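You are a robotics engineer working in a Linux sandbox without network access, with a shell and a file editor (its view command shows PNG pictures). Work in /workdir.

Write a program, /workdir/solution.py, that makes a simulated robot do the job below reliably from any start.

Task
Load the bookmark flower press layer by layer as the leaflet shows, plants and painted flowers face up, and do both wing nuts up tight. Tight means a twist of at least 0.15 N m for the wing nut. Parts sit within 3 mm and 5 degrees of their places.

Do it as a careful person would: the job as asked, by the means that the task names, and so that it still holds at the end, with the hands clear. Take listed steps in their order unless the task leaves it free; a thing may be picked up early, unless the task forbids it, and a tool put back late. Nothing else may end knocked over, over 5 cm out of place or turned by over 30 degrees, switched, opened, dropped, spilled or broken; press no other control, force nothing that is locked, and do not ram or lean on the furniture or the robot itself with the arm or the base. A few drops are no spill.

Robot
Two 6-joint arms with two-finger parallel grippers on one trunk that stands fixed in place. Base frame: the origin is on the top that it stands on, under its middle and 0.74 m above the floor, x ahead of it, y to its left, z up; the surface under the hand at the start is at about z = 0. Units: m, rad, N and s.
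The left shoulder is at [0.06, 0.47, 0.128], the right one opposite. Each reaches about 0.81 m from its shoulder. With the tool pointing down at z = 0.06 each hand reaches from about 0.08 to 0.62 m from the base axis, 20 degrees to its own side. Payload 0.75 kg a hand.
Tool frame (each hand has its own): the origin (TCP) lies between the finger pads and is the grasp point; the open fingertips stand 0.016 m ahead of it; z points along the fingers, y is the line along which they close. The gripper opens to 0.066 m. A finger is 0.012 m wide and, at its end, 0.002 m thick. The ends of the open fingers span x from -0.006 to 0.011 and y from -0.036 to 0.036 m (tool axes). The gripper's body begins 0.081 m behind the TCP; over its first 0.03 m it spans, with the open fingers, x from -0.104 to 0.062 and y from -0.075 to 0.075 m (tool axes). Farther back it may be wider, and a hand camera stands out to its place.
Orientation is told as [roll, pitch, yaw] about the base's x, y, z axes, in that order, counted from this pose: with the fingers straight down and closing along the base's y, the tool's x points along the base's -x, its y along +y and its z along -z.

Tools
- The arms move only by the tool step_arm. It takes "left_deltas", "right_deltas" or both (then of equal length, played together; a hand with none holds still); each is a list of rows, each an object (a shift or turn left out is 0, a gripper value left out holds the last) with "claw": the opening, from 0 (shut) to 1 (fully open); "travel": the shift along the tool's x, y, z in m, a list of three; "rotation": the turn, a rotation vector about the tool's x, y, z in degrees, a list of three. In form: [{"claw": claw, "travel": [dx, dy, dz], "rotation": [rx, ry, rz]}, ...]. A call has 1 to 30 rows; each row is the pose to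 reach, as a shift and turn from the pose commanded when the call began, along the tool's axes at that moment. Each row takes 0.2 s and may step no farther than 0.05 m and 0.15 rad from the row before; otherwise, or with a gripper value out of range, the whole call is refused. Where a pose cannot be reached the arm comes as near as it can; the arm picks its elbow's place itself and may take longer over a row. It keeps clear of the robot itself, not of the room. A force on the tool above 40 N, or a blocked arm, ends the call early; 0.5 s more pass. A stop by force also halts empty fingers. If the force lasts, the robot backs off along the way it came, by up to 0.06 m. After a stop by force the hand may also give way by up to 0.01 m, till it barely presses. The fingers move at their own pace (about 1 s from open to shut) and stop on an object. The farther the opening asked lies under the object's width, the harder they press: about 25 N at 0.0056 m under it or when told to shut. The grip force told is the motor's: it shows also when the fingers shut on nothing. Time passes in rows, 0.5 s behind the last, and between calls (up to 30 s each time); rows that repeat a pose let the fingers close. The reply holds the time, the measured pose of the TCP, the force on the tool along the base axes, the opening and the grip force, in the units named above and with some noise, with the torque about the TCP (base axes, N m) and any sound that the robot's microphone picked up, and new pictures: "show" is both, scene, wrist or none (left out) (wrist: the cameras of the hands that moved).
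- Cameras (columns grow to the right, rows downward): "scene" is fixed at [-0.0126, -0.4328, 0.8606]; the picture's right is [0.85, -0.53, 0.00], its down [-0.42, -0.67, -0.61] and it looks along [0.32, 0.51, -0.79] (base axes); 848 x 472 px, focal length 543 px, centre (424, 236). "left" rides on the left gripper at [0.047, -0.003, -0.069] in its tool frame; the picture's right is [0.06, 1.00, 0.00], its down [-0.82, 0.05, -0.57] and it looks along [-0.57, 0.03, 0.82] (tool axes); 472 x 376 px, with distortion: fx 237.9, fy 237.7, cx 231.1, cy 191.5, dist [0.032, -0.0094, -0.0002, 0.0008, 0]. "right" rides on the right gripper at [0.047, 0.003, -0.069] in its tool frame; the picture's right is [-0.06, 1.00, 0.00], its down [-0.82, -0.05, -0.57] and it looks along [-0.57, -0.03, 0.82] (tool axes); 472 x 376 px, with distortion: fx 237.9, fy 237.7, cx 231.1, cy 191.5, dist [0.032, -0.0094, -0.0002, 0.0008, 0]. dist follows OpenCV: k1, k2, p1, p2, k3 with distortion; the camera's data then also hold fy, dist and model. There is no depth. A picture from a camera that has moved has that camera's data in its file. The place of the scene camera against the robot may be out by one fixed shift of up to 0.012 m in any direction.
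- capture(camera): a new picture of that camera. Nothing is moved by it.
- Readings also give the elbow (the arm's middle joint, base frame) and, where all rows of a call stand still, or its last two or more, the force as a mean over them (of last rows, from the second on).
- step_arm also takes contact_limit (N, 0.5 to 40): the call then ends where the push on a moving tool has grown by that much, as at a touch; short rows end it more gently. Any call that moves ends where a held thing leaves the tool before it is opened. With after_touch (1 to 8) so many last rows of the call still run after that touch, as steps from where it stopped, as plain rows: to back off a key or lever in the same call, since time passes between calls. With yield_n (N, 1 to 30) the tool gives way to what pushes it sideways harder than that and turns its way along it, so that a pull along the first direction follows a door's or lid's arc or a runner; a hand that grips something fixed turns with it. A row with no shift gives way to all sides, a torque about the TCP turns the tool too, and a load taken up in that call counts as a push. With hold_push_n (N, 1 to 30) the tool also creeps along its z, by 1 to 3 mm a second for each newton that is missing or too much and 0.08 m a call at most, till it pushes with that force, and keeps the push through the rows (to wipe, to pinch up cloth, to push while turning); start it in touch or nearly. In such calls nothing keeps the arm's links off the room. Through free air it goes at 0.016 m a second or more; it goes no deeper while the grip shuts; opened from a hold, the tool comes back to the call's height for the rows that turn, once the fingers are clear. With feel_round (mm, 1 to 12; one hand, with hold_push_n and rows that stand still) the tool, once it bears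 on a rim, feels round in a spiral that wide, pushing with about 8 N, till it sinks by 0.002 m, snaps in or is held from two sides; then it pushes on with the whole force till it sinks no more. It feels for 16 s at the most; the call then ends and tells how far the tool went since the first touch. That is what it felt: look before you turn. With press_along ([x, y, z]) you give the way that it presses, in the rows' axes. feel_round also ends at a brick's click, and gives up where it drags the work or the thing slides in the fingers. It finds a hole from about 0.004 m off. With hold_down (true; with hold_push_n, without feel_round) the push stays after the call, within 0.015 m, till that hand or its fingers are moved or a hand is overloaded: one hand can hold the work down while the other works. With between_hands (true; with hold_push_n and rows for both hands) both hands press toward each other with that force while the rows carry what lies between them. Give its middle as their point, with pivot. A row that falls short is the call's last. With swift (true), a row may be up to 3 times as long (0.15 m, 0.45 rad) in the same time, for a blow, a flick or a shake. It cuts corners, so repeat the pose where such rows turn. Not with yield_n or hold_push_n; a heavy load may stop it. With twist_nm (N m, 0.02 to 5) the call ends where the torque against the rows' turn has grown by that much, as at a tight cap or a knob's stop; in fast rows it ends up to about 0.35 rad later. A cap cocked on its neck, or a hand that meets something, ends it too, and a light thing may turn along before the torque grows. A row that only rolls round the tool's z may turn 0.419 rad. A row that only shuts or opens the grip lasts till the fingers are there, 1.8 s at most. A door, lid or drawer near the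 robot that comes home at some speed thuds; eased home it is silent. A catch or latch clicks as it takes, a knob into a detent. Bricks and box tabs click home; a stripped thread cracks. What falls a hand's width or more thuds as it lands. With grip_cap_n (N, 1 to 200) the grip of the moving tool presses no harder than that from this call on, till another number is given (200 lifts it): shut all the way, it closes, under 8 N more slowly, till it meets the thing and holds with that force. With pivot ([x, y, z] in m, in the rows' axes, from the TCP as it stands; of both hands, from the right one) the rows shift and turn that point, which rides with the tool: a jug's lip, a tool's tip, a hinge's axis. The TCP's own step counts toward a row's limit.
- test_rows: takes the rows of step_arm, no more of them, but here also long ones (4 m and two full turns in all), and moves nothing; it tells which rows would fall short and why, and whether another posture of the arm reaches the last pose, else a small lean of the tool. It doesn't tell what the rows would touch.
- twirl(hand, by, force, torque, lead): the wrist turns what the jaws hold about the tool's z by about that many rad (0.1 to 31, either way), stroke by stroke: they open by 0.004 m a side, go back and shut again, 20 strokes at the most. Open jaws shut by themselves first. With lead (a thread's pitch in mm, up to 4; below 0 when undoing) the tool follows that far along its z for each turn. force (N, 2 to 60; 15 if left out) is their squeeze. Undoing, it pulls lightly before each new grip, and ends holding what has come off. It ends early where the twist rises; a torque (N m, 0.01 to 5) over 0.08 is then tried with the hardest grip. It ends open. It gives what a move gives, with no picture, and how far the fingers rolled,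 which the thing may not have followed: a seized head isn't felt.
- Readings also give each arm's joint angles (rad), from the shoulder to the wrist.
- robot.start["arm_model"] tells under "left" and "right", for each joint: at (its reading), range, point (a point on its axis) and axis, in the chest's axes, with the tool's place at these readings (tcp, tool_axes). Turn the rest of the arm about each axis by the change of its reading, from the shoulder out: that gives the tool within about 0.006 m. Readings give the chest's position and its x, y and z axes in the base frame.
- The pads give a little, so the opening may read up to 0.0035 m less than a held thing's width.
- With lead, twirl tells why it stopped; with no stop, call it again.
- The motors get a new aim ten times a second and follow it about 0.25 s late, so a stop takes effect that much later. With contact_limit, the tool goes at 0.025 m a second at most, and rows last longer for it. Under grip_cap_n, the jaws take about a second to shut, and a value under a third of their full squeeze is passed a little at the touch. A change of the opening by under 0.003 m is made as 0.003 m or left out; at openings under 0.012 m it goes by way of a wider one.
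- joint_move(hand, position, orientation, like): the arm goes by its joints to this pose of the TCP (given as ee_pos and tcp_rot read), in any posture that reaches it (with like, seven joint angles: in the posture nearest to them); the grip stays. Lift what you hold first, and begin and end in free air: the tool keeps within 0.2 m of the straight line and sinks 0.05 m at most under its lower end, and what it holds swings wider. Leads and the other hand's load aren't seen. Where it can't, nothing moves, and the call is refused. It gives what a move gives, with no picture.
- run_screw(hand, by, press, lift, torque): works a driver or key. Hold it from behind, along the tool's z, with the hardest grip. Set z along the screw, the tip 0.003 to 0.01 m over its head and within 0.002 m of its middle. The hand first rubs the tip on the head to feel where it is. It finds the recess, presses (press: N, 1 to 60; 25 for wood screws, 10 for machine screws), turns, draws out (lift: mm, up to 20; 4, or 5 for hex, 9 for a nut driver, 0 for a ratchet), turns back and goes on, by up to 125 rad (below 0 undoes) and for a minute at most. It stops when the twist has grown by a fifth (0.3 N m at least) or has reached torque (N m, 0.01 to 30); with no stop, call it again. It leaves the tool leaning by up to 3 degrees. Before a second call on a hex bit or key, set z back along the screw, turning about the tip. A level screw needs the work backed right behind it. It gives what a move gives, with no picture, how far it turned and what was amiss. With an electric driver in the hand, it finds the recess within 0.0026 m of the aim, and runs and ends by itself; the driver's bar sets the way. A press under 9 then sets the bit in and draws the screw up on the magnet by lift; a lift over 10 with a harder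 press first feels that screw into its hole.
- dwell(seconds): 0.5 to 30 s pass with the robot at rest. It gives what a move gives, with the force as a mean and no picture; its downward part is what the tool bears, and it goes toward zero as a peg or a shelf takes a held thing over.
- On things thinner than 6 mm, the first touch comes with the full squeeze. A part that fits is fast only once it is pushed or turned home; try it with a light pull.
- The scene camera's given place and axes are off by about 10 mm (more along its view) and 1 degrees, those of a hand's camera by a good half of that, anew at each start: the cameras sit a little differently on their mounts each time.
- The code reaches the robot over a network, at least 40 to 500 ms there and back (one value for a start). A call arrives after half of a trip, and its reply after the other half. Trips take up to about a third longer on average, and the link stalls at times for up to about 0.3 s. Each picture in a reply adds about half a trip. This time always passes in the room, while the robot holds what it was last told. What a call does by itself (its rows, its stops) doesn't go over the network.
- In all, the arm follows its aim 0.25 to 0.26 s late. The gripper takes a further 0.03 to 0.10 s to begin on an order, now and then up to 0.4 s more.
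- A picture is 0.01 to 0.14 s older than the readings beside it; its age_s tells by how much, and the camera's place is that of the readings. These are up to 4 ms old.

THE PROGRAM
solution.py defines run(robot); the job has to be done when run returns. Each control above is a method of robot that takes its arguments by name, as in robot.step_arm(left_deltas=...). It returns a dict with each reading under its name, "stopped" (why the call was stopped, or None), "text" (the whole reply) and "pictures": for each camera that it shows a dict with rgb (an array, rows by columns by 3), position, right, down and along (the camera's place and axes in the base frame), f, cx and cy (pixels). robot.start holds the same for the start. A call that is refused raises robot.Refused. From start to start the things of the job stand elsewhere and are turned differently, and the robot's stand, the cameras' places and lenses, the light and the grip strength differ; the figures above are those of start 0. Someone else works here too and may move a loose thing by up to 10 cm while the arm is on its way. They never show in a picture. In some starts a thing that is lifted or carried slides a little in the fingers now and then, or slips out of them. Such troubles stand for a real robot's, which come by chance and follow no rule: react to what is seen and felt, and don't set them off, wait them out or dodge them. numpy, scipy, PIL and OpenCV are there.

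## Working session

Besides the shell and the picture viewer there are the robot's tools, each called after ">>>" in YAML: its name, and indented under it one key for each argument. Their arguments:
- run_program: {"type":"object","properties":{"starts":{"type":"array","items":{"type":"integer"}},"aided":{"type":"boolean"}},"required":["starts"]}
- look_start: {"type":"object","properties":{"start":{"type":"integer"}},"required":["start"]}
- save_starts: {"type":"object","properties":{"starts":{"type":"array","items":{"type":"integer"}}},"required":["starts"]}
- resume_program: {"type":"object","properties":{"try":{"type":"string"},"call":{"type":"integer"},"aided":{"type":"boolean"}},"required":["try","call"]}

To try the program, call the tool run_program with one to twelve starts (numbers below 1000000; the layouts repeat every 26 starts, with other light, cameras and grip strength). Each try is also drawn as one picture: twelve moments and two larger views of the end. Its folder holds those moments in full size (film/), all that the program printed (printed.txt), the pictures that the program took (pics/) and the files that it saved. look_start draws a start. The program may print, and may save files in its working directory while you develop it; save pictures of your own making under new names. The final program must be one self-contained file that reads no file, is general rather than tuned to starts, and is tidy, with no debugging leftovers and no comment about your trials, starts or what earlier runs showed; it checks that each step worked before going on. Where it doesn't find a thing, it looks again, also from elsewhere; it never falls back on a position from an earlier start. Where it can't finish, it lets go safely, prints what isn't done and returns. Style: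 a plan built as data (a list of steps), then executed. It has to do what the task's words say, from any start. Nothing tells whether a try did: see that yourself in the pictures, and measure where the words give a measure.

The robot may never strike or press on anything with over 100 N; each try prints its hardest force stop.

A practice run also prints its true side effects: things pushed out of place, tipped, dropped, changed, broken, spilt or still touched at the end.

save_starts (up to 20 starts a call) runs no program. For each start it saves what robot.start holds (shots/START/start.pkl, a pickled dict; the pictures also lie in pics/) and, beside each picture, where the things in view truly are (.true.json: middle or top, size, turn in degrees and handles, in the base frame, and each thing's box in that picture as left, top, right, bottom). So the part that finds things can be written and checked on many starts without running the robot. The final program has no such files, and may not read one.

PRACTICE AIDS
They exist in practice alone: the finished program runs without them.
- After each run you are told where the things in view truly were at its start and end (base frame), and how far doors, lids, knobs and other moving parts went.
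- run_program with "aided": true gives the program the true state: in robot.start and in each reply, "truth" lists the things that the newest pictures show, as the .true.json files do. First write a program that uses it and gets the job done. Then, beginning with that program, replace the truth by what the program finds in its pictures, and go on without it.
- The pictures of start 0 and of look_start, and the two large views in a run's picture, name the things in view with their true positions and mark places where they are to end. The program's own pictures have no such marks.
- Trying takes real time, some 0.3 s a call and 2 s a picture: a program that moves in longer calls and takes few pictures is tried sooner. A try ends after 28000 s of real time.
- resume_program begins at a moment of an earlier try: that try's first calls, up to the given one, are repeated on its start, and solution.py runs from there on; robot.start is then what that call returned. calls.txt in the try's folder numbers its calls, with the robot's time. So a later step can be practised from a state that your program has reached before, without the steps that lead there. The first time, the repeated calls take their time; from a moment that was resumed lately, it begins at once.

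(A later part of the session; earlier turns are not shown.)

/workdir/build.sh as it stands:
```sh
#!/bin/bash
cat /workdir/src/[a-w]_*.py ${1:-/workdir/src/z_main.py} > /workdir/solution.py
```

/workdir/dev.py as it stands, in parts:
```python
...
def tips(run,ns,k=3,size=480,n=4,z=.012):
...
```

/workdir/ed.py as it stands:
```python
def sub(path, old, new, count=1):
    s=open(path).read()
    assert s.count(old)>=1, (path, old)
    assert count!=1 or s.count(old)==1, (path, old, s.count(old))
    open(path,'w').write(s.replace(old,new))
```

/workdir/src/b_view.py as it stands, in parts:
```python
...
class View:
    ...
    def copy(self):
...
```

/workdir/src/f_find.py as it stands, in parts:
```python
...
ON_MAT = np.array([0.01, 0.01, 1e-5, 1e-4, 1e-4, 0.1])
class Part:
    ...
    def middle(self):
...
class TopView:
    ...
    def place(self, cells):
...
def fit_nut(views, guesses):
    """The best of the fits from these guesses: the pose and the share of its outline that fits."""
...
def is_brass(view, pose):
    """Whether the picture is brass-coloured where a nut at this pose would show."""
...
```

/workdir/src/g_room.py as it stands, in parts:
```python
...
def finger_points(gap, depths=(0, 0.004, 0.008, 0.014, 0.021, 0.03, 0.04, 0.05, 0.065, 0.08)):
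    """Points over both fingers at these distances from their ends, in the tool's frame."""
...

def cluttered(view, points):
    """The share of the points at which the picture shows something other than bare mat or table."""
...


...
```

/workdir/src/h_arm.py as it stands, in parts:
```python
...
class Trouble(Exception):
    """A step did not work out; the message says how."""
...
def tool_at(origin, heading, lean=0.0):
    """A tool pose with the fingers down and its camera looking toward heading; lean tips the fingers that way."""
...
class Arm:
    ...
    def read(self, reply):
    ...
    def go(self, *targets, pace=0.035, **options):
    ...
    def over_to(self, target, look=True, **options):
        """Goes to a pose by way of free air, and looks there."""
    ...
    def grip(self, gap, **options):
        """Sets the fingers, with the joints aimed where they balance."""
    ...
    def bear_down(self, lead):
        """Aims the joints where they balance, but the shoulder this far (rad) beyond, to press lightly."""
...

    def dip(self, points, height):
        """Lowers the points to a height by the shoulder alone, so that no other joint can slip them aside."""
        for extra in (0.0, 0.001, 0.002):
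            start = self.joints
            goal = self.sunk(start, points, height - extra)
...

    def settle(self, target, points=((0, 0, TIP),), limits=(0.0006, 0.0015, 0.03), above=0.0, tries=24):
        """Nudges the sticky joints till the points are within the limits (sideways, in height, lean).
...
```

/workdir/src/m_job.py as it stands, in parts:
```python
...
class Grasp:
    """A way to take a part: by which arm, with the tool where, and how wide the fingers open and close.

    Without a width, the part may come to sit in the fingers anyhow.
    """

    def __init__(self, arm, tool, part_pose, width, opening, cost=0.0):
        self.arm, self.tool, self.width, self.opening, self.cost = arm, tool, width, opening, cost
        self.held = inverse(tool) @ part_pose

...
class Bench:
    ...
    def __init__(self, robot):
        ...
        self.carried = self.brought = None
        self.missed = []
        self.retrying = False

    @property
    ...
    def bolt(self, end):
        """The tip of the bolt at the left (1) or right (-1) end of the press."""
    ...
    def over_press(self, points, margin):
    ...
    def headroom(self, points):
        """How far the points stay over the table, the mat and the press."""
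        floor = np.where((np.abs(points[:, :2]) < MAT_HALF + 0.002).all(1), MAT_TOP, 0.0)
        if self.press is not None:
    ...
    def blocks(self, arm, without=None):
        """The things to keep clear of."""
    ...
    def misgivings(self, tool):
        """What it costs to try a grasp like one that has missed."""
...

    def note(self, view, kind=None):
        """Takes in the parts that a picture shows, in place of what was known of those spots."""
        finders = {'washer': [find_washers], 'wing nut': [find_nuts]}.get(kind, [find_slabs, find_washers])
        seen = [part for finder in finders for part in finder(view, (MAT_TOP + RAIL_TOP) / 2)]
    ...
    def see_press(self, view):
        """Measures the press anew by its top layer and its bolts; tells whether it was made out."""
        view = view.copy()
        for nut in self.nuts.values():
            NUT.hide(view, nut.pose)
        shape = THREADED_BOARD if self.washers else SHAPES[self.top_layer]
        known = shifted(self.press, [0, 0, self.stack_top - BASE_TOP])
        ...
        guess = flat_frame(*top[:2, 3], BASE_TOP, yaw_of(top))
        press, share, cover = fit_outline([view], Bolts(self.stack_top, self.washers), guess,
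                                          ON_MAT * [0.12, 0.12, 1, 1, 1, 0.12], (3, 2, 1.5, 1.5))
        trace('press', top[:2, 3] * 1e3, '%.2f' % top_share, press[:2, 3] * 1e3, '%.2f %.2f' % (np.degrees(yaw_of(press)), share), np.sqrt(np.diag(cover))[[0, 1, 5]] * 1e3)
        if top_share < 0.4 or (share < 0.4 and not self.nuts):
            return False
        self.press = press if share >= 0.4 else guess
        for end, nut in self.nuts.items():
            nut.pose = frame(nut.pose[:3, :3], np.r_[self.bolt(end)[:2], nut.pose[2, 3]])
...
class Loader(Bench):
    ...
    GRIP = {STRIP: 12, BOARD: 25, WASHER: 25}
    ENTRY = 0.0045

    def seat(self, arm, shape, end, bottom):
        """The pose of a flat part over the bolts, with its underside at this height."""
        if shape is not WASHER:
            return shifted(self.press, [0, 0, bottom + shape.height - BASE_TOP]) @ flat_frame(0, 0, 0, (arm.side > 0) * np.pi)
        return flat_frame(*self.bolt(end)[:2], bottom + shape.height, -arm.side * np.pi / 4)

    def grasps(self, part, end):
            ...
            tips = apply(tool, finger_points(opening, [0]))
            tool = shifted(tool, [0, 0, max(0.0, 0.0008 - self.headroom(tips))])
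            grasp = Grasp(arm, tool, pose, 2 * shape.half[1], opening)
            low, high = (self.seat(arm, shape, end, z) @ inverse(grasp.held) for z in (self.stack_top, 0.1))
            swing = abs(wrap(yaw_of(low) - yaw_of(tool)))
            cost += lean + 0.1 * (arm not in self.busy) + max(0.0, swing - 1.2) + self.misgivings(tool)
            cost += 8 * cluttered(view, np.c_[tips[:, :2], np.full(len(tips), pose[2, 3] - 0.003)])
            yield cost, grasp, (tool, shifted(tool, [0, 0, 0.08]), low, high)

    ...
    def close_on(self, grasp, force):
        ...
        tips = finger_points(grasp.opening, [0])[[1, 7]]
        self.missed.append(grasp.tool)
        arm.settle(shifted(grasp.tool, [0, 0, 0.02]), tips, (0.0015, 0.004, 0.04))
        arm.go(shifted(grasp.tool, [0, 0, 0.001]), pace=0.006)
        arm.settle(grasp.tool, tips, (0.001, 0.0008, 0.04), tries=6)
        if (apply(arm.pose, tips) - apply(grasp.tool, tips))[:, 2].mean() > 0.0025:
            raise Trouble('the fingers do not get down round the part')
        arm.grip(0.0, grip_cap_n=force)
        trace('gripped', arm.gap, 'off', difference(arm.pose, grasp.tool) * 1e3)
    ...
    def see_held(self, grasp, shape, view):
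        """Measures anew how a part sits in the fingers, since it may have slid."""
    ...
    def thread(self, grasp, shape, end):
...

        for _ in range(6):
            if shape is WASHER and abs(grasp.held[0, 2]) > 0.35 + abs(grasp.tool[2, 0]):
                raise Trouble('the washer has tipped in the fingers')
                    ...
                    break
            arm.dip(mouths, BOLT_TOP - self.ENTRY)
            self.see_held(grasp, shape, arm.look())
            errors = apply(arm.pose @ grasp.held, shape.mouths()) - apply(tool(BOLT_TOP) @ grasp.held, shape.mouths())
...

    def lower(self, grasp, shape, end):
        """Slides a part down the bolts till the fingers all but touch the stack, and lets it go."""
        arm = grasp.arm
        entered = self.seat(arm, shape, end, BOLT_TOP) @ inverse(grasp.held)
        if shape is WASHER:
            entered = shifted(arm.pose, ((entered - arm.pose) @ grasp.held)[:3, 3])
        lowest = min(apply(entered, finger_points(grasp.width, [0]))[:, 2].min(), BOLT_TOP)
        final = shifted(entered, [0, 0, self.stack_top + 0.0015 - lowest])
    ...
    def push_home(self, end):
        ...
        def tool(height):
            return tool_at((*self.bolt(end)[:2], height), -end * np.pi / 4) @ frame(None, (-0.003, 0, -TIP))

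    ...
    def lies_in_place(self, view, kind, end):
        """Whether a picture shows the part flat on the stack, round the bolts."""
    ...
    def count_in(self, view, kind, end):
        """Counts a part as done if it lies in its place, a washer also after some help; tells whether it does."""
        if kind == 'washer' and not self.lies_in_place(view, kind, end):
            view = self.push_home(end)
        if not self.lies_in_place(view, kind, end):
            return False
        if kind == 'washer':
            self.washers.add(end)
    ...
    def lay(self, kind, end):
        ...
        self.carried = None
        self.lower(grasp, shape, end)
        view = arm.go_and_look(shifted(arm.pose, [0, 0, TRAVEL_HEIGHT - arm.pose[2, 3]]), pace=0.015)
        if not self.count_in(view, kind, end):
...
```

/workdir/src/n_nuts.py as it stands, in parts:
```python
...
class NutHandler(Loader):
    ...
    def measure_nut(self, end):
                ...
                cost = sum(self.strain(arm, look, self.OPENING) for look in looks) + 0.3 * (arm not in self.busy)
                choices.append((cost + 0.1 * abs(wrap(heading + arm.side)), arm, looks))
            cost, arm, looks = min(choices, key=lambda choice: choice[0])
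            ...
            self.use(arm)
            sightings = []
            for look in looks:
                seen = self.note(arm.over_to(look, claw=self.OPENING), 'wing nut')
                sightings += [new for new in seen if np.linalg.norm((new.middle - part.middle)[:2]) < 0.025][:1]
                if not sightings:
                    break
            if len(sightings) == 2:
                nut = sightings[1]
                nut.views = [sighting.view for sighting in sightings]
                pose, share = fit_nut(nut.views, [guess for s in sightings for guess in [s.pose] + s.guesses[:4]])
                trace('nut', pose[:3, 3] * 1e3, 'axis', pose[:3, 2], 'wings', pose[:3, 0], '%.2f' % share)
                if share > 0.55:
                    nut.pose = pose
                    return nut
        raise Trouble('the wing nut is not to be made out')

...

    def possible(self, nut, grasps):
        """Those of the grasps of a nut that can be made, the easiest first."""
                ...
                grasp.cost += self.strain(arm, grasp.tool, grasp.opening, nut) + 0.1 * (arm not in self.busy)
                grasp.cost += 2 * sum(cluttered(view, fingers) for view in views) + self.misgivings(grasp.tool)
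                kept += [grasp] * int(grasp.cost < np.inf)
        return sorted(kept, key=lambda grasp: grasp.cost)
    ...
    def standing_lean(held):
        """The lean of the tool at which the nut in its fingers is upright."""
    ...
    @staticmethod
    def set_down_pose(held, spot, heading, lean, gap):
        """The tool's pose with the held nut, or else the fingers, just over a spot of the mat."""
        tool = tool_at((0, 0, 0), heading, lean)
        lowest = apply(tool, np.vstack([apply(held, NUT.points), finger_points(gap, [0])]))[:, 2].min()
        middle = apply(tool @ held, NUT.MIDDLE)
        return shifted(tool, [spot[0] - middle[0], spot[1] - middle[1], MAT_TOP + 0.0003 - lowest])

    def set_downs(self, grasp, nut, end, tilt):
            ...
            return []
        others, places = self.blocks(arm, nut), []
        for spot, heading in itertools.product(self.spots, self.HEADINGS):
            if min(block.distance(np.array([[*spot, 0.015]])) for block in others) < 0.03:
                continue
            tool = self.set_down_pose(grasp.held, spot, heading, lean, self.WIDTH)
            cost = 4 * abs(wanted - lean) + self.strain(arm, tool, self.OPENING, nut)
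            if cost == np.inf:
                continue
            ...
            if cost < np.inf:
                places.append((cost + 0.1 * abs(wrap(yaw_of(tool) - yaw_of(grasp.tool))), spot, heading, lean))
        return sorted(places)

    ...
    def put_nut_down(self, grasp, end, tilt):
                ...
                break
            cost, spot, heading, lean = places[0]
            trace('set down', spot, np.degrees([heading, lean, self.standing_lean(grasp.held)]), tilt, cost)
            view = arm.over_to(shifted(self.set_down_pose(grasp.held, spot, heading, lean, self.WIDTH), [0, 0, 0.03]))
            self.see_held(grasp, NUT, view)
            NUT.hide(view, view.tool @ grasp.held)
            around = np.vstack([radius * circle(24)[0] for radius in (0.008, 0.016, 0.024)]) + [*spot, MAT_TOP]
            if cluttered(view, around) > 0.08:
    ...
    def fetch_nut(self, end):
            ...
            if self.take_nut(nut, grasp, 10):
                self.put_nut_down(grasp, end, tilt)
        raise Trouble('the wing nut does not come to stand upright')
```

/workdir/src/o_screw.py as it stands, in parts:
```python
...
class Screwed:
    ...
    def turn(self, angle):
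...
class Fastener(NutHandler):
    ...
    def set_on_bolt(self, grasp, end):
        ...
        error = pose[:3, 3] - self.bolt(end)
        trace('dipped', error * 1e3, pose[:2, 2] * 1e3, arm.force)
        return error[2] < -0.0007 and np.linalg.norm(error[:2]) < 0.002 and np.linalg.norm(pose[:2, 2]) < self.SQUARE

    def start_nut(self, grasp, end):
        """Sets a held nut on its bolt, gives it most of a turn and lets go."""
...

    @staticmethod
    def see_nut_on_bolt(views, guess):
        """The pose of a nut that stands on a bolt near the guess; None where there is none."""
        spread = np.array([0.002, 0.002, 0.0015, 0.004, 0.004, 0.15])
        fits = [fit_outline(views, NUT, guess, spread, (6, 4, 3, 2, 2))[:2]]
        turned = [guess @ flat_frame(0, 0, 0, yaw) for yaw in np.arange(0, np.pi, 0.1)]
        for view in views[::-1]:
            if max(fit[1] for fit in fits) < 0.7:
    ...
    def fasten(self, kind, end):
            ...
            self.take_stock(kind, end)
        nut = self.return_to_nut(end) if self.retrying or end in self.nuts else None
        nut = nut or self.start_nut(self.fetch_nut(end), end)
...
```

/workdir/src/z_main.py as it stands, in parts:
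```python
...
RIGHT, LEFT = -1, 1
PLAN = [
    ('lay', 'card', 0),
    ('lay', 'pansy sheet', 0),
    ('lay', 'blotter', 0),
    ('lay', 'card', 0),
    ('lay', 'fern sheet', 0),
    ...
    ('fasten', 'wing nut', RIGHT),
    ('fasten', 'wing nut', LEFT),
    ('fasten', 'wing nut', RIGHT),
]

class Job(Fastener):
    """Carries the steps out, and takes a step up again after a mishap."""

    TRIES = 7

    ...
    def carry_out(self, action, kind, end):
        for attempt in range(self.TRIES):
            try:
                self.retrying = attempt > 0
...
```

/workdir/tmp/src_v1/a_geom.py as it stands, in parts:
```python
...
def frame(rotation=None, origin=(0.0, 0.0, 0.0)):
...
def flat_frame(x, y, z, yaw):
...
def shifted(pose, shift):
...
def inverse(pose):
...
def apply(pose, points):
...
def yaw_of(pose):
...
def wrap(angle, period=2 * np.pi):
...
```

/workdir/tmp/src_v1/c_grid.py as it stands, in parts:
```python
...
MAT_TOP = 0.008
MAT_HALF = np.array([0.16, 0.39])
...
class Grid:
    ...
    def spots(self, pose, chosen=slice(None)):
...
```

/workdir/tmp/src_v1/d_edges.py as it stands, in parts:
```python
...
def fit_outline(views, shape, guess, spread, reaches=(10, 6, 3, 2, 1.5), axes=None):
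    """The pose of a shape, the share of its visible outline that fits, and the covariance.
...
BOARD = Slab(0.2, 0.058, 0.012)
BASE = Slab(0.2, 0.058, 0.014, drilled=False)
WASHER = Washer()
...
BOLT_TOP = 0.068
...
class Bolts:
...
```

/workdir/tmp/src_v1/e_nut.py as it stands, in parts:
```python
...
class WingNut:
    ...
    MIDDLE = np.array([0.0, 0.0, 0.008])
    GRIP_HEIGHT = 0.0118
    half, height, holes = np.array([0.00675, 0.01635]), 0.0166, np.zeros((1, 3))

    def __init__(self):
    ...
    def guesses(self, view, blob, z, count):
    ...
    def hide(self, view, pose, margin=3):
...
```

```bash
cd /workdir; cp -r src tmp/src_021; cat > tmp/edit.py <<'EOF'
from ed import sub
J,N,O,H,Z='src/m_job.py','src/n_nuts.py','src/o_screw.py','src/h_arm.py','src/z_main.py'
# press
sub(J,'''        press, share, cover = fit_outline([view], Bolts(self.stack_top, self.washers), guess,
                                          ON_MAT * [0.12, 0.12, 1, 1, 1, 0.12], (3, 2, 1.5, 1.5))
        trace('press', top[:2, 3] * 1e3, '%.2f' % top_share, press[:2, 3] * 1e3, '%.2f %.2f' % (np.degrees(yaw_of(press)), share), np.sqrt(np.diag(cover))[[0, 1, 5]] * 1e3)
        if top_share < 0.4 or (share < 0.4 and not self.nuts):
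            return False
        self.press = press if share >= 0.4 else guess
''','''        stayed = np.abs(apply(guess, BASE.holes) - apply(self.press, BASE.holes)).max() < 0.003
        starts = [(guess, (3, 2, 1.5, 1.5)), (guess, (7, 5, 3, 2, 1.5, 1.5))] + [(self.press, (3, 2, 1.5, 1.5))] * int(stayed)
        fits = [fit_outline([view], Bolts(self.stack_top, self.washers), start, ON_MAT * [0.12, 0.12, 1, 1, 1, 0.12], reaches)
                for start, reaches in starts]
        press, share, _ = max(fits, key=lambda fit: fit[1])
        trace('press', top[:2, 3] * 1e3, '%.2f' % top_share, press[:2, 3] * 1e3, '%.2f %.2f' % (np.degrees(yaw_of(press)), share), ['%.2f' % fit[1] for fit in fits])
        if top_share < 0.4 or (share < 0.4 and not stayed and not self.nuts):
            return False
        self.press = press if share >= 0.4 else guess if self.nuts else self.press
''')
sub(J,'''        view = view.copy()
        for nut in self.nuts.values():
            NUT.hide(view, nut.pose)
        shape = THREADED''','''        view = self.without_nuts(view)
        shape = THREADED''')
sub(J,'''    def note(self, view, kind=None):
        """Takes in the parts that a picture shows, in place of what was known of those spots."""
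''','''    def without_nuts(self, view):
        """The picture with the nuts that are on their bolts blotted out."""
        view = view.copy()
        for nut in self.nuts.values():
            NUT.hide(view, nut.pose, 5)
        return view

    def note(self, view, kind=None):
        """Takes in the parts that a picture shows, in place of what was known of those spots."""
        view = self.without_nuts(view)
''')
# floor contact
sub(J,'''    Without a width, the part may come to sit in the fingers anyhow.
    """

    def __init__(self, arm, tool, part_pose, width, opening, cost=0.0):
        self.arm, self.tool, self.width, self.opening, self.cost = arm, tool, width, opening, cost
''','''    Without a width, the part may come to sit in the fingers anyhow. Grounded fingertips touch what it lies on.
    """

    def __init__(self, arm, tool, part_pose, width, opening, cost=0.0, grounded=False):
        self.arm, self.tool, self.width, self.opening = arm, tool, width, opening
        self.cost, self.grounded = cost, grounded
''')
sub(J,'''            tool = shifted(tool, [0, 0, max(0.0, 0.0008 - self.headroom(tips))])
            grasp = Grasp(arm, tool, pose, 2 * shape.half[1], opening)
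''','''            lift = max(0.0, 0.0008 - self.headroom(tips))
            tool = shifted(tool, [0, 0, lift])
            grasp = Grasp(arm, tool, pose, 2 * shape.half[1], opening, grounded=lift > 0.002)
''')
sub(J,'''            cost += 8 * cluttered(view, np.c_[tips[:, :2], np.full(len(tips), pose[2, 3] - 0.003)])
''','''            if not self.over_press(pose[:3, 3], 0.0):
                cost += 1 + 8 * cluttered(view, np.c_[tips[:, :2], np.full(len(tips), pose[2, 3] - 0.003)])
''')
sub(J,'''        arm.settle(grasp.tool, tips, (0.001, 0.0008, 0.04), tries=6)
        if (apply(arm.pose, tips) - apply(grasp.tool, tips))[:, 2].mean() > 0.0025:
            raise Trouble('the fingers do not get down round the part')
''','''        for tries, limit in ((0, 0.006), (6, 0.0025)):
            arm.settle(grasp.tool, tips, (0.001, 0.0008, 0.04), tries=tries)
            if (apply(arm.pose, tips) - apply(grasp.tool, tips))[:, 2].mean() > limit:
                raise Trouble('the fingers do not get down round the part')
        if grasp.grounded:
            arm.bear_down(0.028)
''')
# washer entry
sub(H,'''    def dip(self, points, height):
        """Lowers the points to a height by the shoulder alone, so that no other joint can slip them aside."""
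        for extra in (0.0, 0.001, 0.002):
''','''    def dip(self, points, height, tries=3):
        """Lowers the points to a height by the shoulder alone, so that no other joint can slip them aside."""
        for extra in 0.001 * np.arange(tries):
''')
sub(J,'''            arm.dip(mouths, BOLT_TOP - self.ENTRY)
''','''            arm.dip(mouths, BOLT_TOP - self.ENTRY, 1 if shape is WASHER else 3)
''')
sub(J,"    ENTRY = 0.0045\n","    ENTRY = 0.005\n")
sub(J,'''    def lower(self, grasp, shape, end):
        """Slides a part down the bolts till the fingers all but touch the stack, and lets it go."""
        arm = grasp.arm
        entered = self.seat(arm, shape, end, BOLT_TOP) @ inverse(grasp.held)
        if shape is WASHER:
            entered = shifted(arm.pose, ((entered - arm.pose) @ grasp.held)[:3, 3])
''','''    def lower(self, grasp, shape):
        """Slides a layer down the bolts till the fingers all but touch the stack."""
        arm = grasp.arm
        entered = self.seat(arm, shape, 0, BOLT_TOP) @ inverse(grasp.held)
''')
sub(J,'''arm.force)
        arm.grip(grasp.opening)

    def push_home(self, end):''','''arm.force)

    def push_home(self, end, heading):''')
sub(J,"return tool_at((*self.bolt(end)[:2], height), -end * np.pi / 4) @","return tool_at((*self.bolt(end)[:2], height), heading) @")
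sub(J,'''        if kind == 'washer' and not self.lies_in_place(view, kind, end):
            view = self.push_home(end)
        if not self.lies_in_place(view, kind, end):
            return False
''','''        headings = [np.pi / 4, -np.pi / 4] if kind == 'washer' else []
        while not self.lies_in_place(view, kind, end):
            if not headings or any(part.kind == kind and self.over_press(part.middle, 0.0) for part in self.note(view, kind)):
                return False
            view = self.push_home(end, headings.pop())
''')
sub(J,'''        self.lower(grasp, shape, end)
''','''        if shape is not WASHER:
            self.lower(grasp, shape)
        arm.grip(grasp.opening)
''')
# nuts
sub(N,'''        for _ in range(6):
            part = max(''','''        for attempt in range(8):
            part = max(''')
sub(N,"cost + 0.1 * abs(wrap(heading + arm.side))","cost + 0.1 * abs(wrap(heading + arm.side + attempt))")
sub(N,'''            sightings = []
            for look in looks:
                seen = self.note(arm.over_to(look, claw=self.OPENING), 'wing nut')
                sightings += [new for new in seen if np.linalg.norm((new.middle - part.middle)[:2]) < 0.025][:1]
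                if not sightings:
                    break
            if len(sightings) == 2:
                nut = sightings[1]
                nut.views = [sighting.view for sighting in sightings]
                pose, share = fit_nut(nut.views, [guess for s in sightings for guess in [s.pose] + s.guesses[:4]])
                trace('nut', pose[:3, 3] * 1e3, 'axis', pose[:3, 2], 'wings', pose[:3, 0], '%.2f' % share)
                if share > 0.55:
                    nut.pose = pose
                    return nut
''','''            views = [arm.over_to(look, claw=self.OPENING) for look in looks]
            sightings = [new for view in views for new in self.note(view, 'wing nut')
                         if np.linalg.norm((new.middle - part.middle)[:2]) < 0.025]
            pose, share = fit_nut(views, [guess for s in sightings for guess in [s.pose] + s.guesses[:4]])
            self.parts = [other for other in self.parts if other not in sightings]
            if share > 0.6 and all(is_brass(view, pose) for view in views):
                trace('nut', pose[:3, 3] * 1e3, 'axis', pose[:3, 2], 'wings', pose[:3, 0], '%.2f' % share)
                nut = sightings[-1]
                nut.pose, nut.views = pose, views
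                self.parts.append(nut)
                return nut
''')
sub(N,'''                grasp.cost += 2 * sum(cluttered(view, fingers) for view in views) + self.misgivings(grasp.tool)
''','''                grasp.cost += 6 * sum(cluttered(view, fingers) for view in views) * (not self.over_press(nut.middle, 0.0))
                grasp.cost += self.misgivings(grasp.tool) + 2 * self.snags(grasp)
''')
sub(N,'''    def possible(self, nut, grasps):''','''    @staticmethod
    def snags(grasp):
        """Whether a closing fingertip may run against the mat's edge."""
        wide, shut = (apply(grasp.tool, finger_points(gap, [0])) for gap in (grasp.opening + 0.002, grasp.width or 0.01))
        return bool((~on_mat(wide) & on_mat(shut) & (shut[:, 2] < MAT_TOP + 0.002)).any())

    def possible(self, nut, grasps):''')
sub(J,"floor = np.where((np.abs(points[:, :2]) < MAT_HALF + 0.002).all(1), MAT_TOP, 0.0)","floor = np.where(on_mat(points, 0.002), MAT_TOP, 0.0)")
sub('src/g_room.py','''def cluttered(view''','''def on_mat(points, margin=0.0):
    return (np.abs(points[:, :2]) < MAT_HALF + margin).all(1)


def cluttered(view''')
sub(N,'''    def set_down_pose(held, spot, heading, lean, gap):
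        """The tool's pose with the held nut, or else the fingers, just over a spot of the mat."""
        tool = tool_at((0, 0, 0), heading, lean)
        lowest = apply(tool, np.vstack([apply(held, NUT.points), finger_points(gap, [0])]))[:, 2].min()
''','''    def set_down_pose(held, spot, tool):
        """The tool, moved till the held nut, or else the fingers, are just over a spot of the mat."""
        lowest = apply(tool, np.vstack([apply(held, NUT.points), finger_points(self.WIDTH, [0])]))[:, 2].min()
''')
sub(N,'''    @staticmethod
    def set_down_pose(held,''','''    def set_down_pose(self, held,''')
sub(N,'''        others, places = self.blocks(arm, nut), []
''','''        others, places = self.blocks(arm, nut), []
        leaning = tool_at((0, 0, 0), 0.0, lean)
        if tilt:
            wings = (leaning @ grasp.held)[:3, 0]
            slope = np.arcsin(wings[2] * np.sign(wings[1]))
            leaning = frame(turn([np.copysign(NUT.RESTING_SLOPE, slope) - slope, 0, 0])) @ leaning
''')
sub(N,"tool = self.set_down_pose(grasp.held, spot, heading, lean, self.WIDTH)\n            cost =","tool = self.set_down_pose(grasp.held, spot, flat_frame(0, 0, 0, heading) @ leaning)\n            cost =")
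sub(N,"spot, heading, lean))\n        return sorted(places)","spot, tool))\n        return sorted(places, key=lambda place: place[0])")
sub(N,'''            cost, spot, heading, lean = places[0]
            trace('set down', spot, np.degrees([heading, lean, self.standing_lean(grasp.held)]), tilt, cost)
            view = arm.over_to(shifted(self.set_down_pose(grasp.held, spot, heading, lean, self.WIDTH), [0, 0, 0.03]))
            self.see_held(grasp, NUT, view)
            NUT.hide(view, view.tool @ grasp.held)
''','''            cost, spot, tool = places[0]
            trace('set down', spot, 'axis', (tool @ grasp.held)[:3, 2], 'wings', (tool @ grasp.held)[:3, 0], tilt, cost)
            view = arm.over_to(shifted(tool, [0, 0, 0.03]))
            self.see_held(grasp, NUT, view)
            NUT.hide(view, view.tool @ grasp.held, 3 if grasp.width else 30)
''')
sub(N,'''            tool = self.set_down_pose(grasp.held, spot, heading, lean, self.WIDTH)
            tool[2, 3]''','''            tool = self.set_down_pose(grasp.held, spot, tool)
            tool[2, 3]''')
sub(N,'''        return shifted(tool, [spot[0] - middle[0]''','''        return shifted(tool, [spot[0] - middle[0]''')
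sub('src/e_nut.py',"    GRIP_HEIGHT = 0.0118\n","    GRIP_HEIGHT = 0.0118\n    RESTING_SLOPE = 0.3\n")
sub(O,"if self.retrying or end in self.nuts else None","if self.retrying else None")
sub(Z,"    ('fasten', 'wing nut', LEFT),\n    ('fasten', 'wing nut', RIGHT),\n","    ('fasten', 'wing nut', LEFT),\n")
sub(Z,"TRIES = 7","TRIES = 10")
EOF
python tmp/edit.py && ./build.sh && python -c "import solution"; sed -n '/def set_down_pose/,/def plan_shift/p' src/n_nuts.py; cat exp/e14.py | head -50
```

```text
    def set_down_pose(self, held, spot, tool):
        """The tool, moved till the held nut, or else the fingers, are just over a spot of the mat."""
        lowest = apply(tool, np.vstack([apply(held, NUT.points), finger_points(self.WIDTH, [0])]))[:, 2].min()
        middle = apply(tool @ held, NUT.MIDDLE)
        return shifted(tool, [spot[0] - middle[0], spot[1] - middle[1], MAT_TOP + 0.0003 - lowest])

    def set_downs(self, grasp, nut, end, tilt):
        """The places where a nut can be put down at this tilt (None: anyhow) and be taken on from, the easiest first."""
        arm = grasp.arm
        wanted = 0.0 if tilt is None else wrap(self.standing_lean(grasp.held) + tilt)
        lean = float(np.clip(wanted, self.LEANS[0], self.LEANS[-1]))
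        if abs(wanted - lean) > 0.4:
            return []
        others, places = self.blocks(arm, nut), []
        leaning = tool_at((0, 0, 0), 0.0, lean)
        if tilt:
            wings = (leaning @ grasp.held)[:3, 0]
            slope = np.arcsin(wings[2] * np.sign(wings[1]))
            leaning = frame(turn([np.copysign(NUT.RESTING_SLOPE, slope) - slope, 0, 0])) @ leaning
        for spot, heading in itertools.product(self.spots, self.HEADINGS):
            if min(block.distance(np.array([[*spot, 0.015]])) for block in others) < 0.03:
                continue
            tool = self.set_down_pose(grasp.held, spot, flat_frame(0, 0, 0, heading) @ leaning)
            cost = 4 * abs(wanted - lean) + self.strain(arm, tool, self.OPENING, nut)
            if cost == np.inf:
                continue
            if not tilt:
                onward = [(self.own_arm(end), tool_at((*spot, 0.028), heading + yaw)) for yaw in (0, np.pi)]
            else:
                lying = tool @ frame(turn([0, lean - wanted, 0])) @ grasp.held
                lying[:3, 3] += [*spot, MAT_TOP + 0.007] - apply(lying, NUT.MIDDLE)
                onward = [(arm, way.tool) for flip in (1, -1) for steep in self.LEANS[[0, -1]]
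                          for way in [self.tip_grasp(arm, lying, flip, steep)]
                          if abs(self.standing_lean(way.held)) < 1.0]
            cost += min((self.strain(hand, pose, self.OPENING, nut) for hand, pose in onward), default=np.inf)
            if cost < np.inf:
                places.append((cost + 0.1 * abs(wrap(yaw_of(tool) - yaw_of(grasp.tool))), spot, tool))
        return sorted(places, key=lambda place: place[0])

    def plan_shift(self, nut, grasps, end):


class Exp(Fastener):
    force_tilt = np.zeros(3)
    SQUARE = 0.3

    def set_on_bolt(self, grasp, end):
        arm = grasp.arm

        def tool(bottom):
            yaw = yaw_of(self.over_bolt(arm, end, -self.ROLL) @ grasp.held)
            return flat_frame(*self.bolt(end)[:2], bottom, yaw) @ frame(turn(self.force_tilt)) @ inverse(grasp.held)

        trace('in-hand tilt', angle_between(grasp.held[:3, 2], [0, 0, -1]), grasp.held[:3, 3] * 1e3)
        view = arm.over_to(tool(BOLT_TOP + 0.035))
        self.see_held(grasp, NUT, view)
        NUT.hide(view, view.tool @ grasp.held)
        if not self.see_press(view):
            raise Trouble('the press is not where it was')
        self.see_held(grasp, NUT, arm.go_and_look(tool(BOLT_TOP + 0.007), pace=0.008))
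        for _ in range(3):
            mouths = apply(grasp.held, NUT.mouths())
            arm.settle(tool(BOLT_TOP), mouths, (0.0005, 0.0015, 0.018), above=0.004)
            if self.see_held(grasp, NUT, arm.look()) < 0.0006:
                break
        arm.dip(mouths, Screwed.FREE_HEIGHT)
        self.see_held(grasp, NUT, arm.look())
        pose = arm.pose @ grasp.held
        error = pose[:3, 3] - self.bolt(end)
        trace('dipped', error * 1e3, pose[:2, 2] * 1e3, 'TILT %.1f' % np.degrees(np.linalg.norm(pose[:2, 2])), arm.force)
        return error[2] < -0.0005 and np.linalg.norm(error[:2]) < 0.0025

    def run_some(self, nut, most):
        stopped_at = -np.inf
        while nut.turned < most:
            self.come_round(nut, np.pi / 2, -self.ROLL)
            wary = nut.turned < max(10, stopped_at + 1)
            if not self.stroke(nut, self.ROLL - nut.arm.roll, self.SLOW if wary else self.FAST, twist_nm=self.SNUG):
                if nut.turned < stopped_at + 1:
                    return False
                stopped_at = nut.turned
        return True


def run(robot):
    job = Exp(robot)
    rng = np.random.default_rng(int(abs(robot.start['left_contact_force'][0] * 10 + robot.start['pictures']['left']['rgb'].sum())))
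    end = int(rng.choice([-1, 1]))
    try:
        job.calibrate()
```

```bash
cd /workdir; python - <<'EOF'
from ed import sub
N,J,Z='src/n_nuts.py','src/m_job.py','src/z_main.py'
sub(N,"finger_points(self.WIDTH, [0])]))[:, 2].min()","finger_points(self.WIDTH + 0.003, [0])]))[:, 2].min()")
sub(N,'''                self.put_nut_down(grasp, end, tilt)
''','''                self.missed.append(grasp.tool)
                self.put_nut_down(grasp, end, tilt)
''')
sub(Z,'''        for attempt in range(self.TRIES):
''','''        self.missed = []
        for attempt in range(self.TRIES):
''')
EOF
./build.sh; for d in runs/019_* runs/020_* runs/021_*; do grep -v "TRUTH\|NOTE\| look \|settle\|noted" $d/trace.txt | awk -v d=${d:5} '/STEP/{s=$6" "$7" "$8} /gripped/{g=$1} /TROUBLE.*(left the tool|slipped)/{print d, s, "gripped at",g, "lost at",$1,$9,$10,$11}' ; done; grep -A12 "left the tool" runs/021_start24/trace.txt | grep -v NOTE | head -60 | cut -c1-140
```

```text
019_start19 'wing nut', -1) gripped at c252 lost at c255 in row 7
019_start19 'wing nut', -1) gripped at c349 lost at c457 in row 2
019_start19 'wing nut', -1) gripped at c478 lost at c491 in row 1
019_start9 'blotter', 0)  gripped at c63 lost at c64 in row 6
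019_start9 'wing nut', -1) gripped at c374 lost at c427 in row 1
020_start1 board', 0)  gripped at c19 lost at c21 in row 7
020_start14 board', 0)  gripped at c11 lost at c13 in row 7
020_start2 1   gripped at c100 lost at c102 in row 22
021_start1 'wing nut', 1) gripped at c405 lost at c407 in row 7
021_start10 'pansy sheet', 0) gripped at c42 lost at c43 in row 6
021_start10 'washer', -1)  gripped at c229 lost at c240 in row 5
021_start10 'washer', -1)  gripped at c260 lost at c266 in row 2
021_start15 'wing nut', 1) gripped at c428 lost at c432 in row 2
021_start15 'wing nut', -1) gripped at c553 lost at c567 in row 2
021_start20 'wing nut', -1) gripped at c306 lost at c311 in row 1
021_start24 'card', 0)  gripped at c92 lost at c94 in row 6
021_start24 'fern sheet', 0) gripped at c177 lost at c179 in row 4
021_start24 'wing nut', 1) gripped at c469 lost at c470 in row 4
021_start4 'wing nut', -1) gripped at c239 lost at c240 in row 3
021_start4 'wing nut', 1) gripped at c400 lost at c402 in row 3
c94 t153 TROUBLE the right arm stopped: stopped in row 6 (right hand): the held thing left the tool; the commanded pose is now the measured 
c94 t153    TRUTH corrugated card [0.359, -0.015, 0.025] -90.0 0 
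c94 t153    TRUTH pansy sheet [0.36, -0.015, 0.029] -90.0 0 
c94 t153    TRUTH pink blotter [0.465, 0.24, 0.019] -90.0 0 
c94 t153    TRUTH corrugated card [0.459, -0.281, 0.019] -91.0 0 
c94 t153    TRUTH fern sheet [0.37, 0.24, 0.019] -90.0 0 
c94 t153    TRUTH pink blotter [0.36, -0.014, 0.033] -90.0 0 
c94 t153    TRUTH painted top board [0.47, -0.015, 0.014] -90.0 0 
c94 t153    TRUTH washer [0.26, 0.01, 0.018] -90.0 0 
c94 t153    TRUTH washer [0.26, -0.04, 0.018] -90.0 0 
c94 t153    TRUTH wing nut [0.208, 0.087, 0.007] 46.0 87 
c94 t153    TRUTH wing nut [0.265, -0.137, 0.015] -132.0 90 
c94 t153    TRUTH press base [0.36, -0.015, 0.038] -90.0 0 
--
c179 t329 TROUBLE the left arm stopped: stopped in row 4 (left hand): the held thing left the tool; the commanded pose is now the measured o
c179 t329    TRUTH corrugated card [0.359, -0.014, 0.025] -90.0 0 
c179 t329    TRUTH pansy sheet [0.36, -0.014, 0.029] -90.0 0 
c179 t329    TRUTH pink blotter [0.465, 0.24, 0.019] -90.0 0 
c179 t329    TRUTH corrugated card [0.36, -0.016, 0.037] -90.0 0 
c179 t329    TRUTH fern sheet [0.371, 0.248, 0.019] -89.0 0 
c179 t329    TRUTH pink blotter [0.361, -0.014, 0.033] -90.0 0 
c179 t329    TRUTH painted top board [0.47, -0.015, 0.014] -90.0 0 
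c179 t329    TRUTH washer [0.26, 0.01, 0.018] -90.0 0 
c179 t329    TRUTH washer [0.26, -0.04, 0.018] -90.0 0 
c179 t329    TRUTH wing nut [0.208, 0.087, 0.007] 46.0 87 
c179 t329    TRUTH wing nut [0.265, -0.137, 0.015] -132.0 90 
c179 t329    TRUTH pink t-shirt [0.311, -0.557, 0.032] None None {'corners': [[0.217, -0.615, 0.008], [0.381, -0.641, 0.012], [0.408, -0.516
--
c470 t903 TROUBLE the left arm stopped: stopped in row 4 (left hand): the held thing left the tool; the commanded pose is now the measured o
c470 t903    TRUTH corrugated card [0.362, -0.014, 0.025] -90.0 0 
c470 t903    TRUTH pansy sheet [0.363, -0.014, 0.029] -90.0 0 
c470 t903    TRUTH pink blotter [0.363, -0.015, 0.045] -90.0 0 
c470 t903    TRUTH corrugated card [0.363, -0.016, 0.037] -90.0 0 
c470 t903    TRUTH fern sheet [0.362, -0.015, 0.041] -90.0 0 
c470 t903    TRUTH pink blotter [0.363, -0.014, 0.033] -90.0 0 
c470 t903    TRUTH painted top board [0.362, -0.015, 0.053] -90.0 0 
c470 t903    TRUTH washer [0.362, 0.068, 0.06] -134.0 0 
c470 t903    TRUTH washer [0.362, -0.098, 0.059] -43.0 0 
c470 t903    TRUTH wing nut [0.207, 0.085, 0.007] 43.0 88 
c470 t903    TRUTH wing nut [0.362, -0.098, 0.069] 137.0 0 
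c470 t903    TRUTH press base [0.362, -0.015, 0.038] -90.0 0 
```

```bash
cd /workdir; python - <<'EOF'
s=open('src/z_main.py').read()
s=s.replace("def run(robot):\n    job = Job(robot)\n    left = list(PLAN)",'''class Test(Job):
    dropped = None

    def thread(self, grasp, shape, end):
        key = (len(self.stack), len(self.washers))
        if key != self.dropped:
            self.dropped = key
            arm, rng = grasp.arm, self.rng
            goal = self.seat(arm, shape, end, BOLT_TOP + 0.015) @ inverse(grasp.held)
            share = rng.uniform(0, 0.45) if not (shape is WASHER and end > 0) else rng.uniform(0.8, 0.92)
            where = arm.pose[:3, 3] + share * (goal - arm.pose)[:3, 3]
            where[2] = rng.uniform(0.06, 0.11) if share < 0.5 else 0.1
            if shape is not WASHER:
                where[:2] = arm.pose[:2, 3] + rng.uniform(-0.02, 0.02, 2) + (where - arm.pose[:3, 3])[:2] * (shape is BOARD)
            arm.go(frame(arm.pose[:3, :3], np.r_[arm.pose[:2, 3], where[2]]), frame(arm.pose[:3, :3], where))
            arm.grip(grasp.opening)
            arm.look()
            raise Trouble('test drop')
        return super().thread(grasp, shape, end)


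def run(robot):
    job = Test(robot)
    job.rng = np.random.default_rng(int(robot.start['pictures']['left']['rgb'].sum()))
    PLAN[:] = PLAN[6:9]
    left = list(PLAN)''')
open('exp/t_drop.py','w').write(s)
EOF
./build.sh exp/t_drop.py; python -c "import solution"
```

```text
(no output)
```

>>> run_program:
  starts: [3,5,9,13]
  aided: true

```text
start 3: the program ran to its end; ended at 2416 s after 656 calls; force stops 0; side effects: none; picture: runs/022_start3/film.png
truly, at the start (base frame, m): corrugated card middle [0.275, 0.24, 0.019], turned -90.0 degrees; pansy sheet middle [0.37, -0.27, 0.019], turned -90.0 degrees; pink blotter middle [0.465, 0.24, 0.019], turned -90.0 degrees; corrugated card middle [0.465, -0.27, 0.019], turned -90.0 degrees; fern sheet middle [0.37, 0.24, 0.019], turned -90.0 degrees; pink blotter middle [0.275, -0.27, 0.019], turned -90.0 degrees; painted top board middle [0.47, -0.015, 0.014], turned -90.0 degrees; washer middle [0.26, 0.01, 0.018], turned -90.0 degrees; washer middle [0.26, -0.04, 0.018], turned -90.0 degrees; wing nut middle [0.222, 0.057, 0.013], turned 99.0 degrees; wing nut middle [0.222, -0.113, 0.015], turned -17.0 degrees; press base middle [0.36, -0.015, 0.038], turned -90.0 degrees; blue project board middle [0.375, -0.015, 0.009], turned -90.0 degrees; leaflet middle [0.635, -0.015, 0.133], turned -90.0 degrees
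truly, at the end (base frame, m): corrugated card middle [0.275, 0.24, 0.019], turned -90.0 degrees; pansy sheet middle [0.37, -0.27, 0.019], turned -90.0 degrees; pink blotter middle [0.465, 0.24, 0.019], turned -90.0 degrees; corrugated card middle [0.465, -0.27, 0.019], turned -90.0 degrees; fern sheet middle [0.37, 0.24, 0.019], turned -90.0 degrees; pink blotter middle [0.275, -0.27, 0.019], turned -90.0 degrees; painted top board middle [0.359, -0.016, 0.029], turned -90.0 degrees; washer middle [0.359, -0.098, 0.036], turned -45.0 degrees; washer middle [0.273, -0.051, 0.014], turned -90.0 degrees; wing nut middle [0.222, 0.057, 0.013], turned 99.0 degrees; wing nut middle [0.22, -0.113, 0.015], turned -17.0 degrees; pink t-shirt middle [0.311, -0.557, 0.032], its own corners (two of the hem, then the upper outer ends) [[0.209, -0.584, 0.002], [0.298, -0.599, 0.001], [0.384, -0.629, 0.003], [0.273, -0.464, 0.001]], the middle of its top edge [0.407, -0.523, 0.009], 23% lying open; coloured pencil middle [0.631, 0.461, 0.09], turned -160.0 degrees; coloured pencil middle [0.663, 0.447, 0.084], turned -70.0 degrees; coloured pencil middle [0.648, 0.49, 0.073], turned 110.0 degrees; press base middle [0.36, -0.015, 0.038], turned -90.0 degrees
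top board: test drop
washer: test drop
washer: the washer is not where it was seen
washer: the washer is not where it was seen
washer: the washer is not where it was seen
washer: the washer is not where it was seen
washer: the washer is not where it was seen
washer: the washer is not where it was seen
washer: the washer is not where it was seen
washer: the washer is not where it was seen
washer: the washer is not where it was seen
washer: the washer is not where it was seen
Stopped, since the washer did not go into its place. Not done: lay washer

start 5: the program ran to its end; ended at 1158 s after 355 calls; force stops 0; side effects: none; picture: runs/022_start5/film.png
truly, at the start (base frame, m): corrugated card middle [0.275, 0.24, 0.019], turned -90.0 degrees; pansy sheet middle [0.37, -0.27, 0.019], turned -90.0 degrees; pink blotter middle [0.465, 0.24, 0.019], turned -90.0 degrees; corrugated card middle [0.465, -0.27, 0.019], turned -90.0 degrees; fern sheet middle [0.37, 0.24, 0.019], turned -90.0 degrees; pink blotter middle [0.275, -0.27, 0.019], turned -90.0 degrees; painted top board middle [0.461, -0.003, 0.014], turned -72.0 degrees; washer middle [0.26, 0.01, 0.018], turned -90.0 degrees; washer middle [0.26, -0.04, 0.018], turned -90.0 degrees; wing nut middle [0.222, 0.06, 0.015], turned -39.0 degrees; wing nut middle [0.238, -0.147, 0.015], turned -8.0 degrees; press base middle [0.36, -0.015, 0.038], turned -90.0 degrees; blue project board middle [0.375, -0.015, 0.009], turned -90.0 degrees; coloured pencil middle [0.631, 0.461, 0.09], turned -160.0 degrees; leaflet middle [0.635, -0.015, 0.133], turned -90.0 degrees; coloured pencil middle [0.663, 0.447, 0.084], turned -70.0 degrees
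truly, at the end (base frame, m): corrugated card middle [0.275, 0.24, 0.019], turned -90.0 degrees; pansy sheet middle [0.37, -0.27, 0.019], turned -90.0 degrees; pink blotter middle [0.465, 0.24, 0.019], turned -90.0 degrees; corrugated card middle [0.465, -0.27, 0.019], turned -90.0 degrees; fern sheet middle [0.37, 0.24, 0.019], turned -90.0 degrees; pink blotter middle [0.275, -0.27, 0.019], turned -90.0 degrees; painted top board middle [0.359, -0.015, 0.029], turned -90.0 degrees; washer middle [0.36, -0.097, 0.036], turned -32.0 degrees; washer middle [0.268, -0.047, 0.015], turned -90.0 degrees; wing nut middle [0.224, 0.059, 0.015], turned -39.0 degrees; wing nut middle [0.239, -0.148, 0.015], turned -8.0 degrees; pink t-shirt middle [0.311, -0.557, 0.032], its own corners (two of the hem, then the upper outer ends) [[0.21, -0.584, 0.002], [0.298, -0.598, 0.001], [0.384, -0.629, 0.003], [0.273, -0.463, 0.001]], the middle of its top edge [0.407, -0.523, 0.009], 23% lying open; coloured pencil middle [0.631, 0.461, 0.09], turned -160.0 degrees; coloured pencil middle [0.663, 0.447, 0.084], turned -70.0 degrees; press base middle [0.36, -0.015, 0.038], turned -90.0 degrees; pencil pot middle [0.655, 0.47, 0.05], turned -90.0 degrees
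top board: test drop
washer: test drop
washer: the washer lies where no hand can take it
washer: the washer lies where no hand can take it
washer: the washer lies where no hand can take it
washer: the washer lies where no hand can take it
washer: the washer lies where no hand can take it
washer: the washer lies where no hand can take it
washer: the washer lies where no hand can take it
washer: the washer is not where it was seen
washer: the washer lies where no hand can take it
washer: the washer lies where no hand can take it
Stopped, since the washer did not go into its place. Not done: lay washer

start 9: the program ran to its end; ended at 845 s after 285 calls; force stops 0; side effects: none; picture: runs/022_start9/film.png
truly, at the start (base frame, m): corrugated card middle [0.275, 0.24, 0.019], turned -90.0 degrees; pansy sheet middle [0.37, -0.27, 0.019], turned -90.0 degrees; pink blotter middle [0.465, 0.24, 0.019], turned -90.0 degrees; corrugated card middle [0.465, -0.27, 0.019], turned -90.0 degrees; fern sheet middle [0.37, 0.24, 0.019], turned -90.0 degrees; pink blotter middle [0.275, -0.27, 0.019], turned -90.0 degrees; painted top board middle [0.47, -0.015, 0.014], turned -90.0 degrees; washer middle [0.26, 0.01, 0.018], turned -90.0 degrees; washer middle [0.26, -0.04, 0.018], turned -90.0 degrees; wing nut middle [0.203, 0.048, 0.009], turned 80.0 degrees; wing nut middle [0.141, -0.143, 0.007], turned 48.0 degrees; press base middle [0.36, -0.015, 0.038], turned -90.0 degrees; blue project board middle [0.375, -0.015, 0.009], turned -90.0 degrees; leaflet middle [0.635, -0.015, 0.133], turned -90.0 degrees
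truly, at the end (base frame, m): corrugated card middle [0.275, 0.24, 0.019], turned -90.0 degrees; pansy sheet middle [0.37, -0.27, 0.019], turned -90.0 degrees; pink blotter middle [0.465, 0.24, 0.019], turned -90.0 degrees; corrugated card middle [0.465, -0.27, 0.019], turned -90.0 degrees; fern sheet middle [0.37, 0.24, 0.019], turned -90.0 degrees; pink blotter middle [0.275, -0.27, 0.019], turned -90.0 degrees; painted top board middle [0.356, -0.003, 0.029], turned -90.0 degrees; washer middle [0.34, 0.07, 0.036], turned -90.0 degrees; wing nut middle [0.203, 0.048, 0.009], turned 80.0 degrees; wing nut middle [0.141, -0.143, 0.007], turned 48.0 degrees; pink t-shirt middle [0.311, -0.557, 0.032], its own corners (two of the hem, then the upper outer ends) [[0.21, -0.584, 0.002], [0.298, -0.598, 0.001], [0.384, -0.629, 0.003], [0.273, -0.463, 0.001]], the middle of its top edge [0.407, -0.523, 0.009], 23% lying open; coloured pencil middle [0.631, 0.461, 0.09], turned -160.0 degrees; press base middle [0.356, -0.004, 0.038], turned -90.0 degrees; coloured pencil middle [0.663, 0.447, 0.084], turned -70.0 degrees; coloured pencil middle [0.647, 0.491, 0.073], turned 110.0 degrees; pencil pot middle [0.655, 0.47, 0.05], turned -90.0 degrees
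top board: test drop
washer: test drop
washer: test drop
washer: the washer is not where it was seen
washer: the washer is not where it was seen
washer: the fingers do not get down round the part
washer: the washer is not where it was seen
washer: the washer is not where it was seen
washer: the washer is not where it was seen
washer: the fingers do not get down round the part
washer: the washer is not where it was seen
washer: the fingers do not get down round the part
Stopped, since the washer did not go into its place. Not done: lay washer

start 13: the program ran to its end; ended at 1006 s after 288 calls; force stops 0; side effects: none; picture: runs/022_start13/film.png
truly, at the start (base frame, m): corrugated card middle [0.275, 0.24, 0.019], turned -90.0 degrees; pansy sheet middle [0.37, -0.27, 0.019], turned -90.0 degrees; pink blotter middle [0.465, 0.24, 0.019], turned -90.0 degrees; corrugated card middle [0.465, -0.27, 0.019], turned -90.0 degrees; fern sheet middle [0.37, 0.24, 0.019], turned -90.0 degrees; pink blotter middle [0.275, -0.27, 0.019], turned -90.0 degrees; painted top board middle [0.467, -0.056, 0.014], turned 98.0 degrees; washer middle [0.26, 0.01, 0.018], turned -90.0 degrees; washer middle [0.26, -0.04, 0.018], turned -90.0 degrees; wing nut middle [0.275, 0.11, 0.015], turned 16.0 degrees; wing nut middle [0.266, -0.125, 0.015], turned 165.0 degrees; press base middle [0.36, -0.015, 0.038], turned -90.0 degrees; blue project board middle [0.375, -0.015, 0.009], turned -90.0 degrees; leaflet middle [0.635, -0.015, 0.133], turned -90.0 degrees; coloured pencil middle [0.631, 0.461, 0.09], turned -160.0 degrees; coloured pencil middle [0.663, 0.447, 0.084], turned -70.0 degrees
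truly, at the end (base frame, m): corrugated card middle [0.275, 0.24, 0.019], turned -90.0 degrees; pansy sheet middle [0.37, -0.27, 0.019], turned -90.0 degrees; pink blotter middle [0.465, 0.24, 0.019], turned -90.0 degrees; corrugated card middle [0.465, -0.27, 0.019], turned -90.0 degrees; fern sheet middle [0.37, 0.24, 0.019], turned -90.0 degrees; pink blotter middle [0.275, -0.27, 0.019], turned -90.0 degrees; painted top board middle [0.36, -0.014, 0.029], turned 90.0 degrees; washer middle [0.348, 0.062, 0.036], turned -90.0 degrees; washer middle [0.359, -0.097, 0.036], turned -135.0 degrees; wing nut middle [0.273, 0.11, 0.015], turned 16.0 degrees; wing nut middle [0.264, -0.124, 0.015], turned 165.0 degrees; pink t-shirt middle [0.311, -0.557, 0.032], its own corners (two of the hem, then the upper outer ends) [[0.209, -0.584, 0.002], [0.298, -0.599, 0.001], [0.384, -0.629, 0.003], [0.273, -0.464, 0.001]], the middle of its top edge [0.407, -0.523, 0.009], 23% lying open; coloured pencil middle [0.631, 0.461, 0.09], turned -160.0 degrees; coloured pencil middle [0.663, 0.447, 0.084], turned -70.0 degrees; coloured pencil middle [0.648, 0.49, 0.073], turned 110.0 degrees; press base middle [0.36, -0.014, 0.038], turned -90.0 degrees
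top board: test drop
washer: test drop
washer: the fingers do not get down round the part
washer: test drop
washer: the washer is not where it was seen
washer: the washer is not where it was seen
washer: the washer lies where no hand can take it
washer: the washer is not where it was seen
washer: the washer is not where it was seen
washer: the washer is not where it was seen
washer: the washer is not where it was seen
washer: the washer is not where it was seen
washer: the washer is not where it was seen
Stopped, since the washer did not go into its place. Not done: lay washer
```

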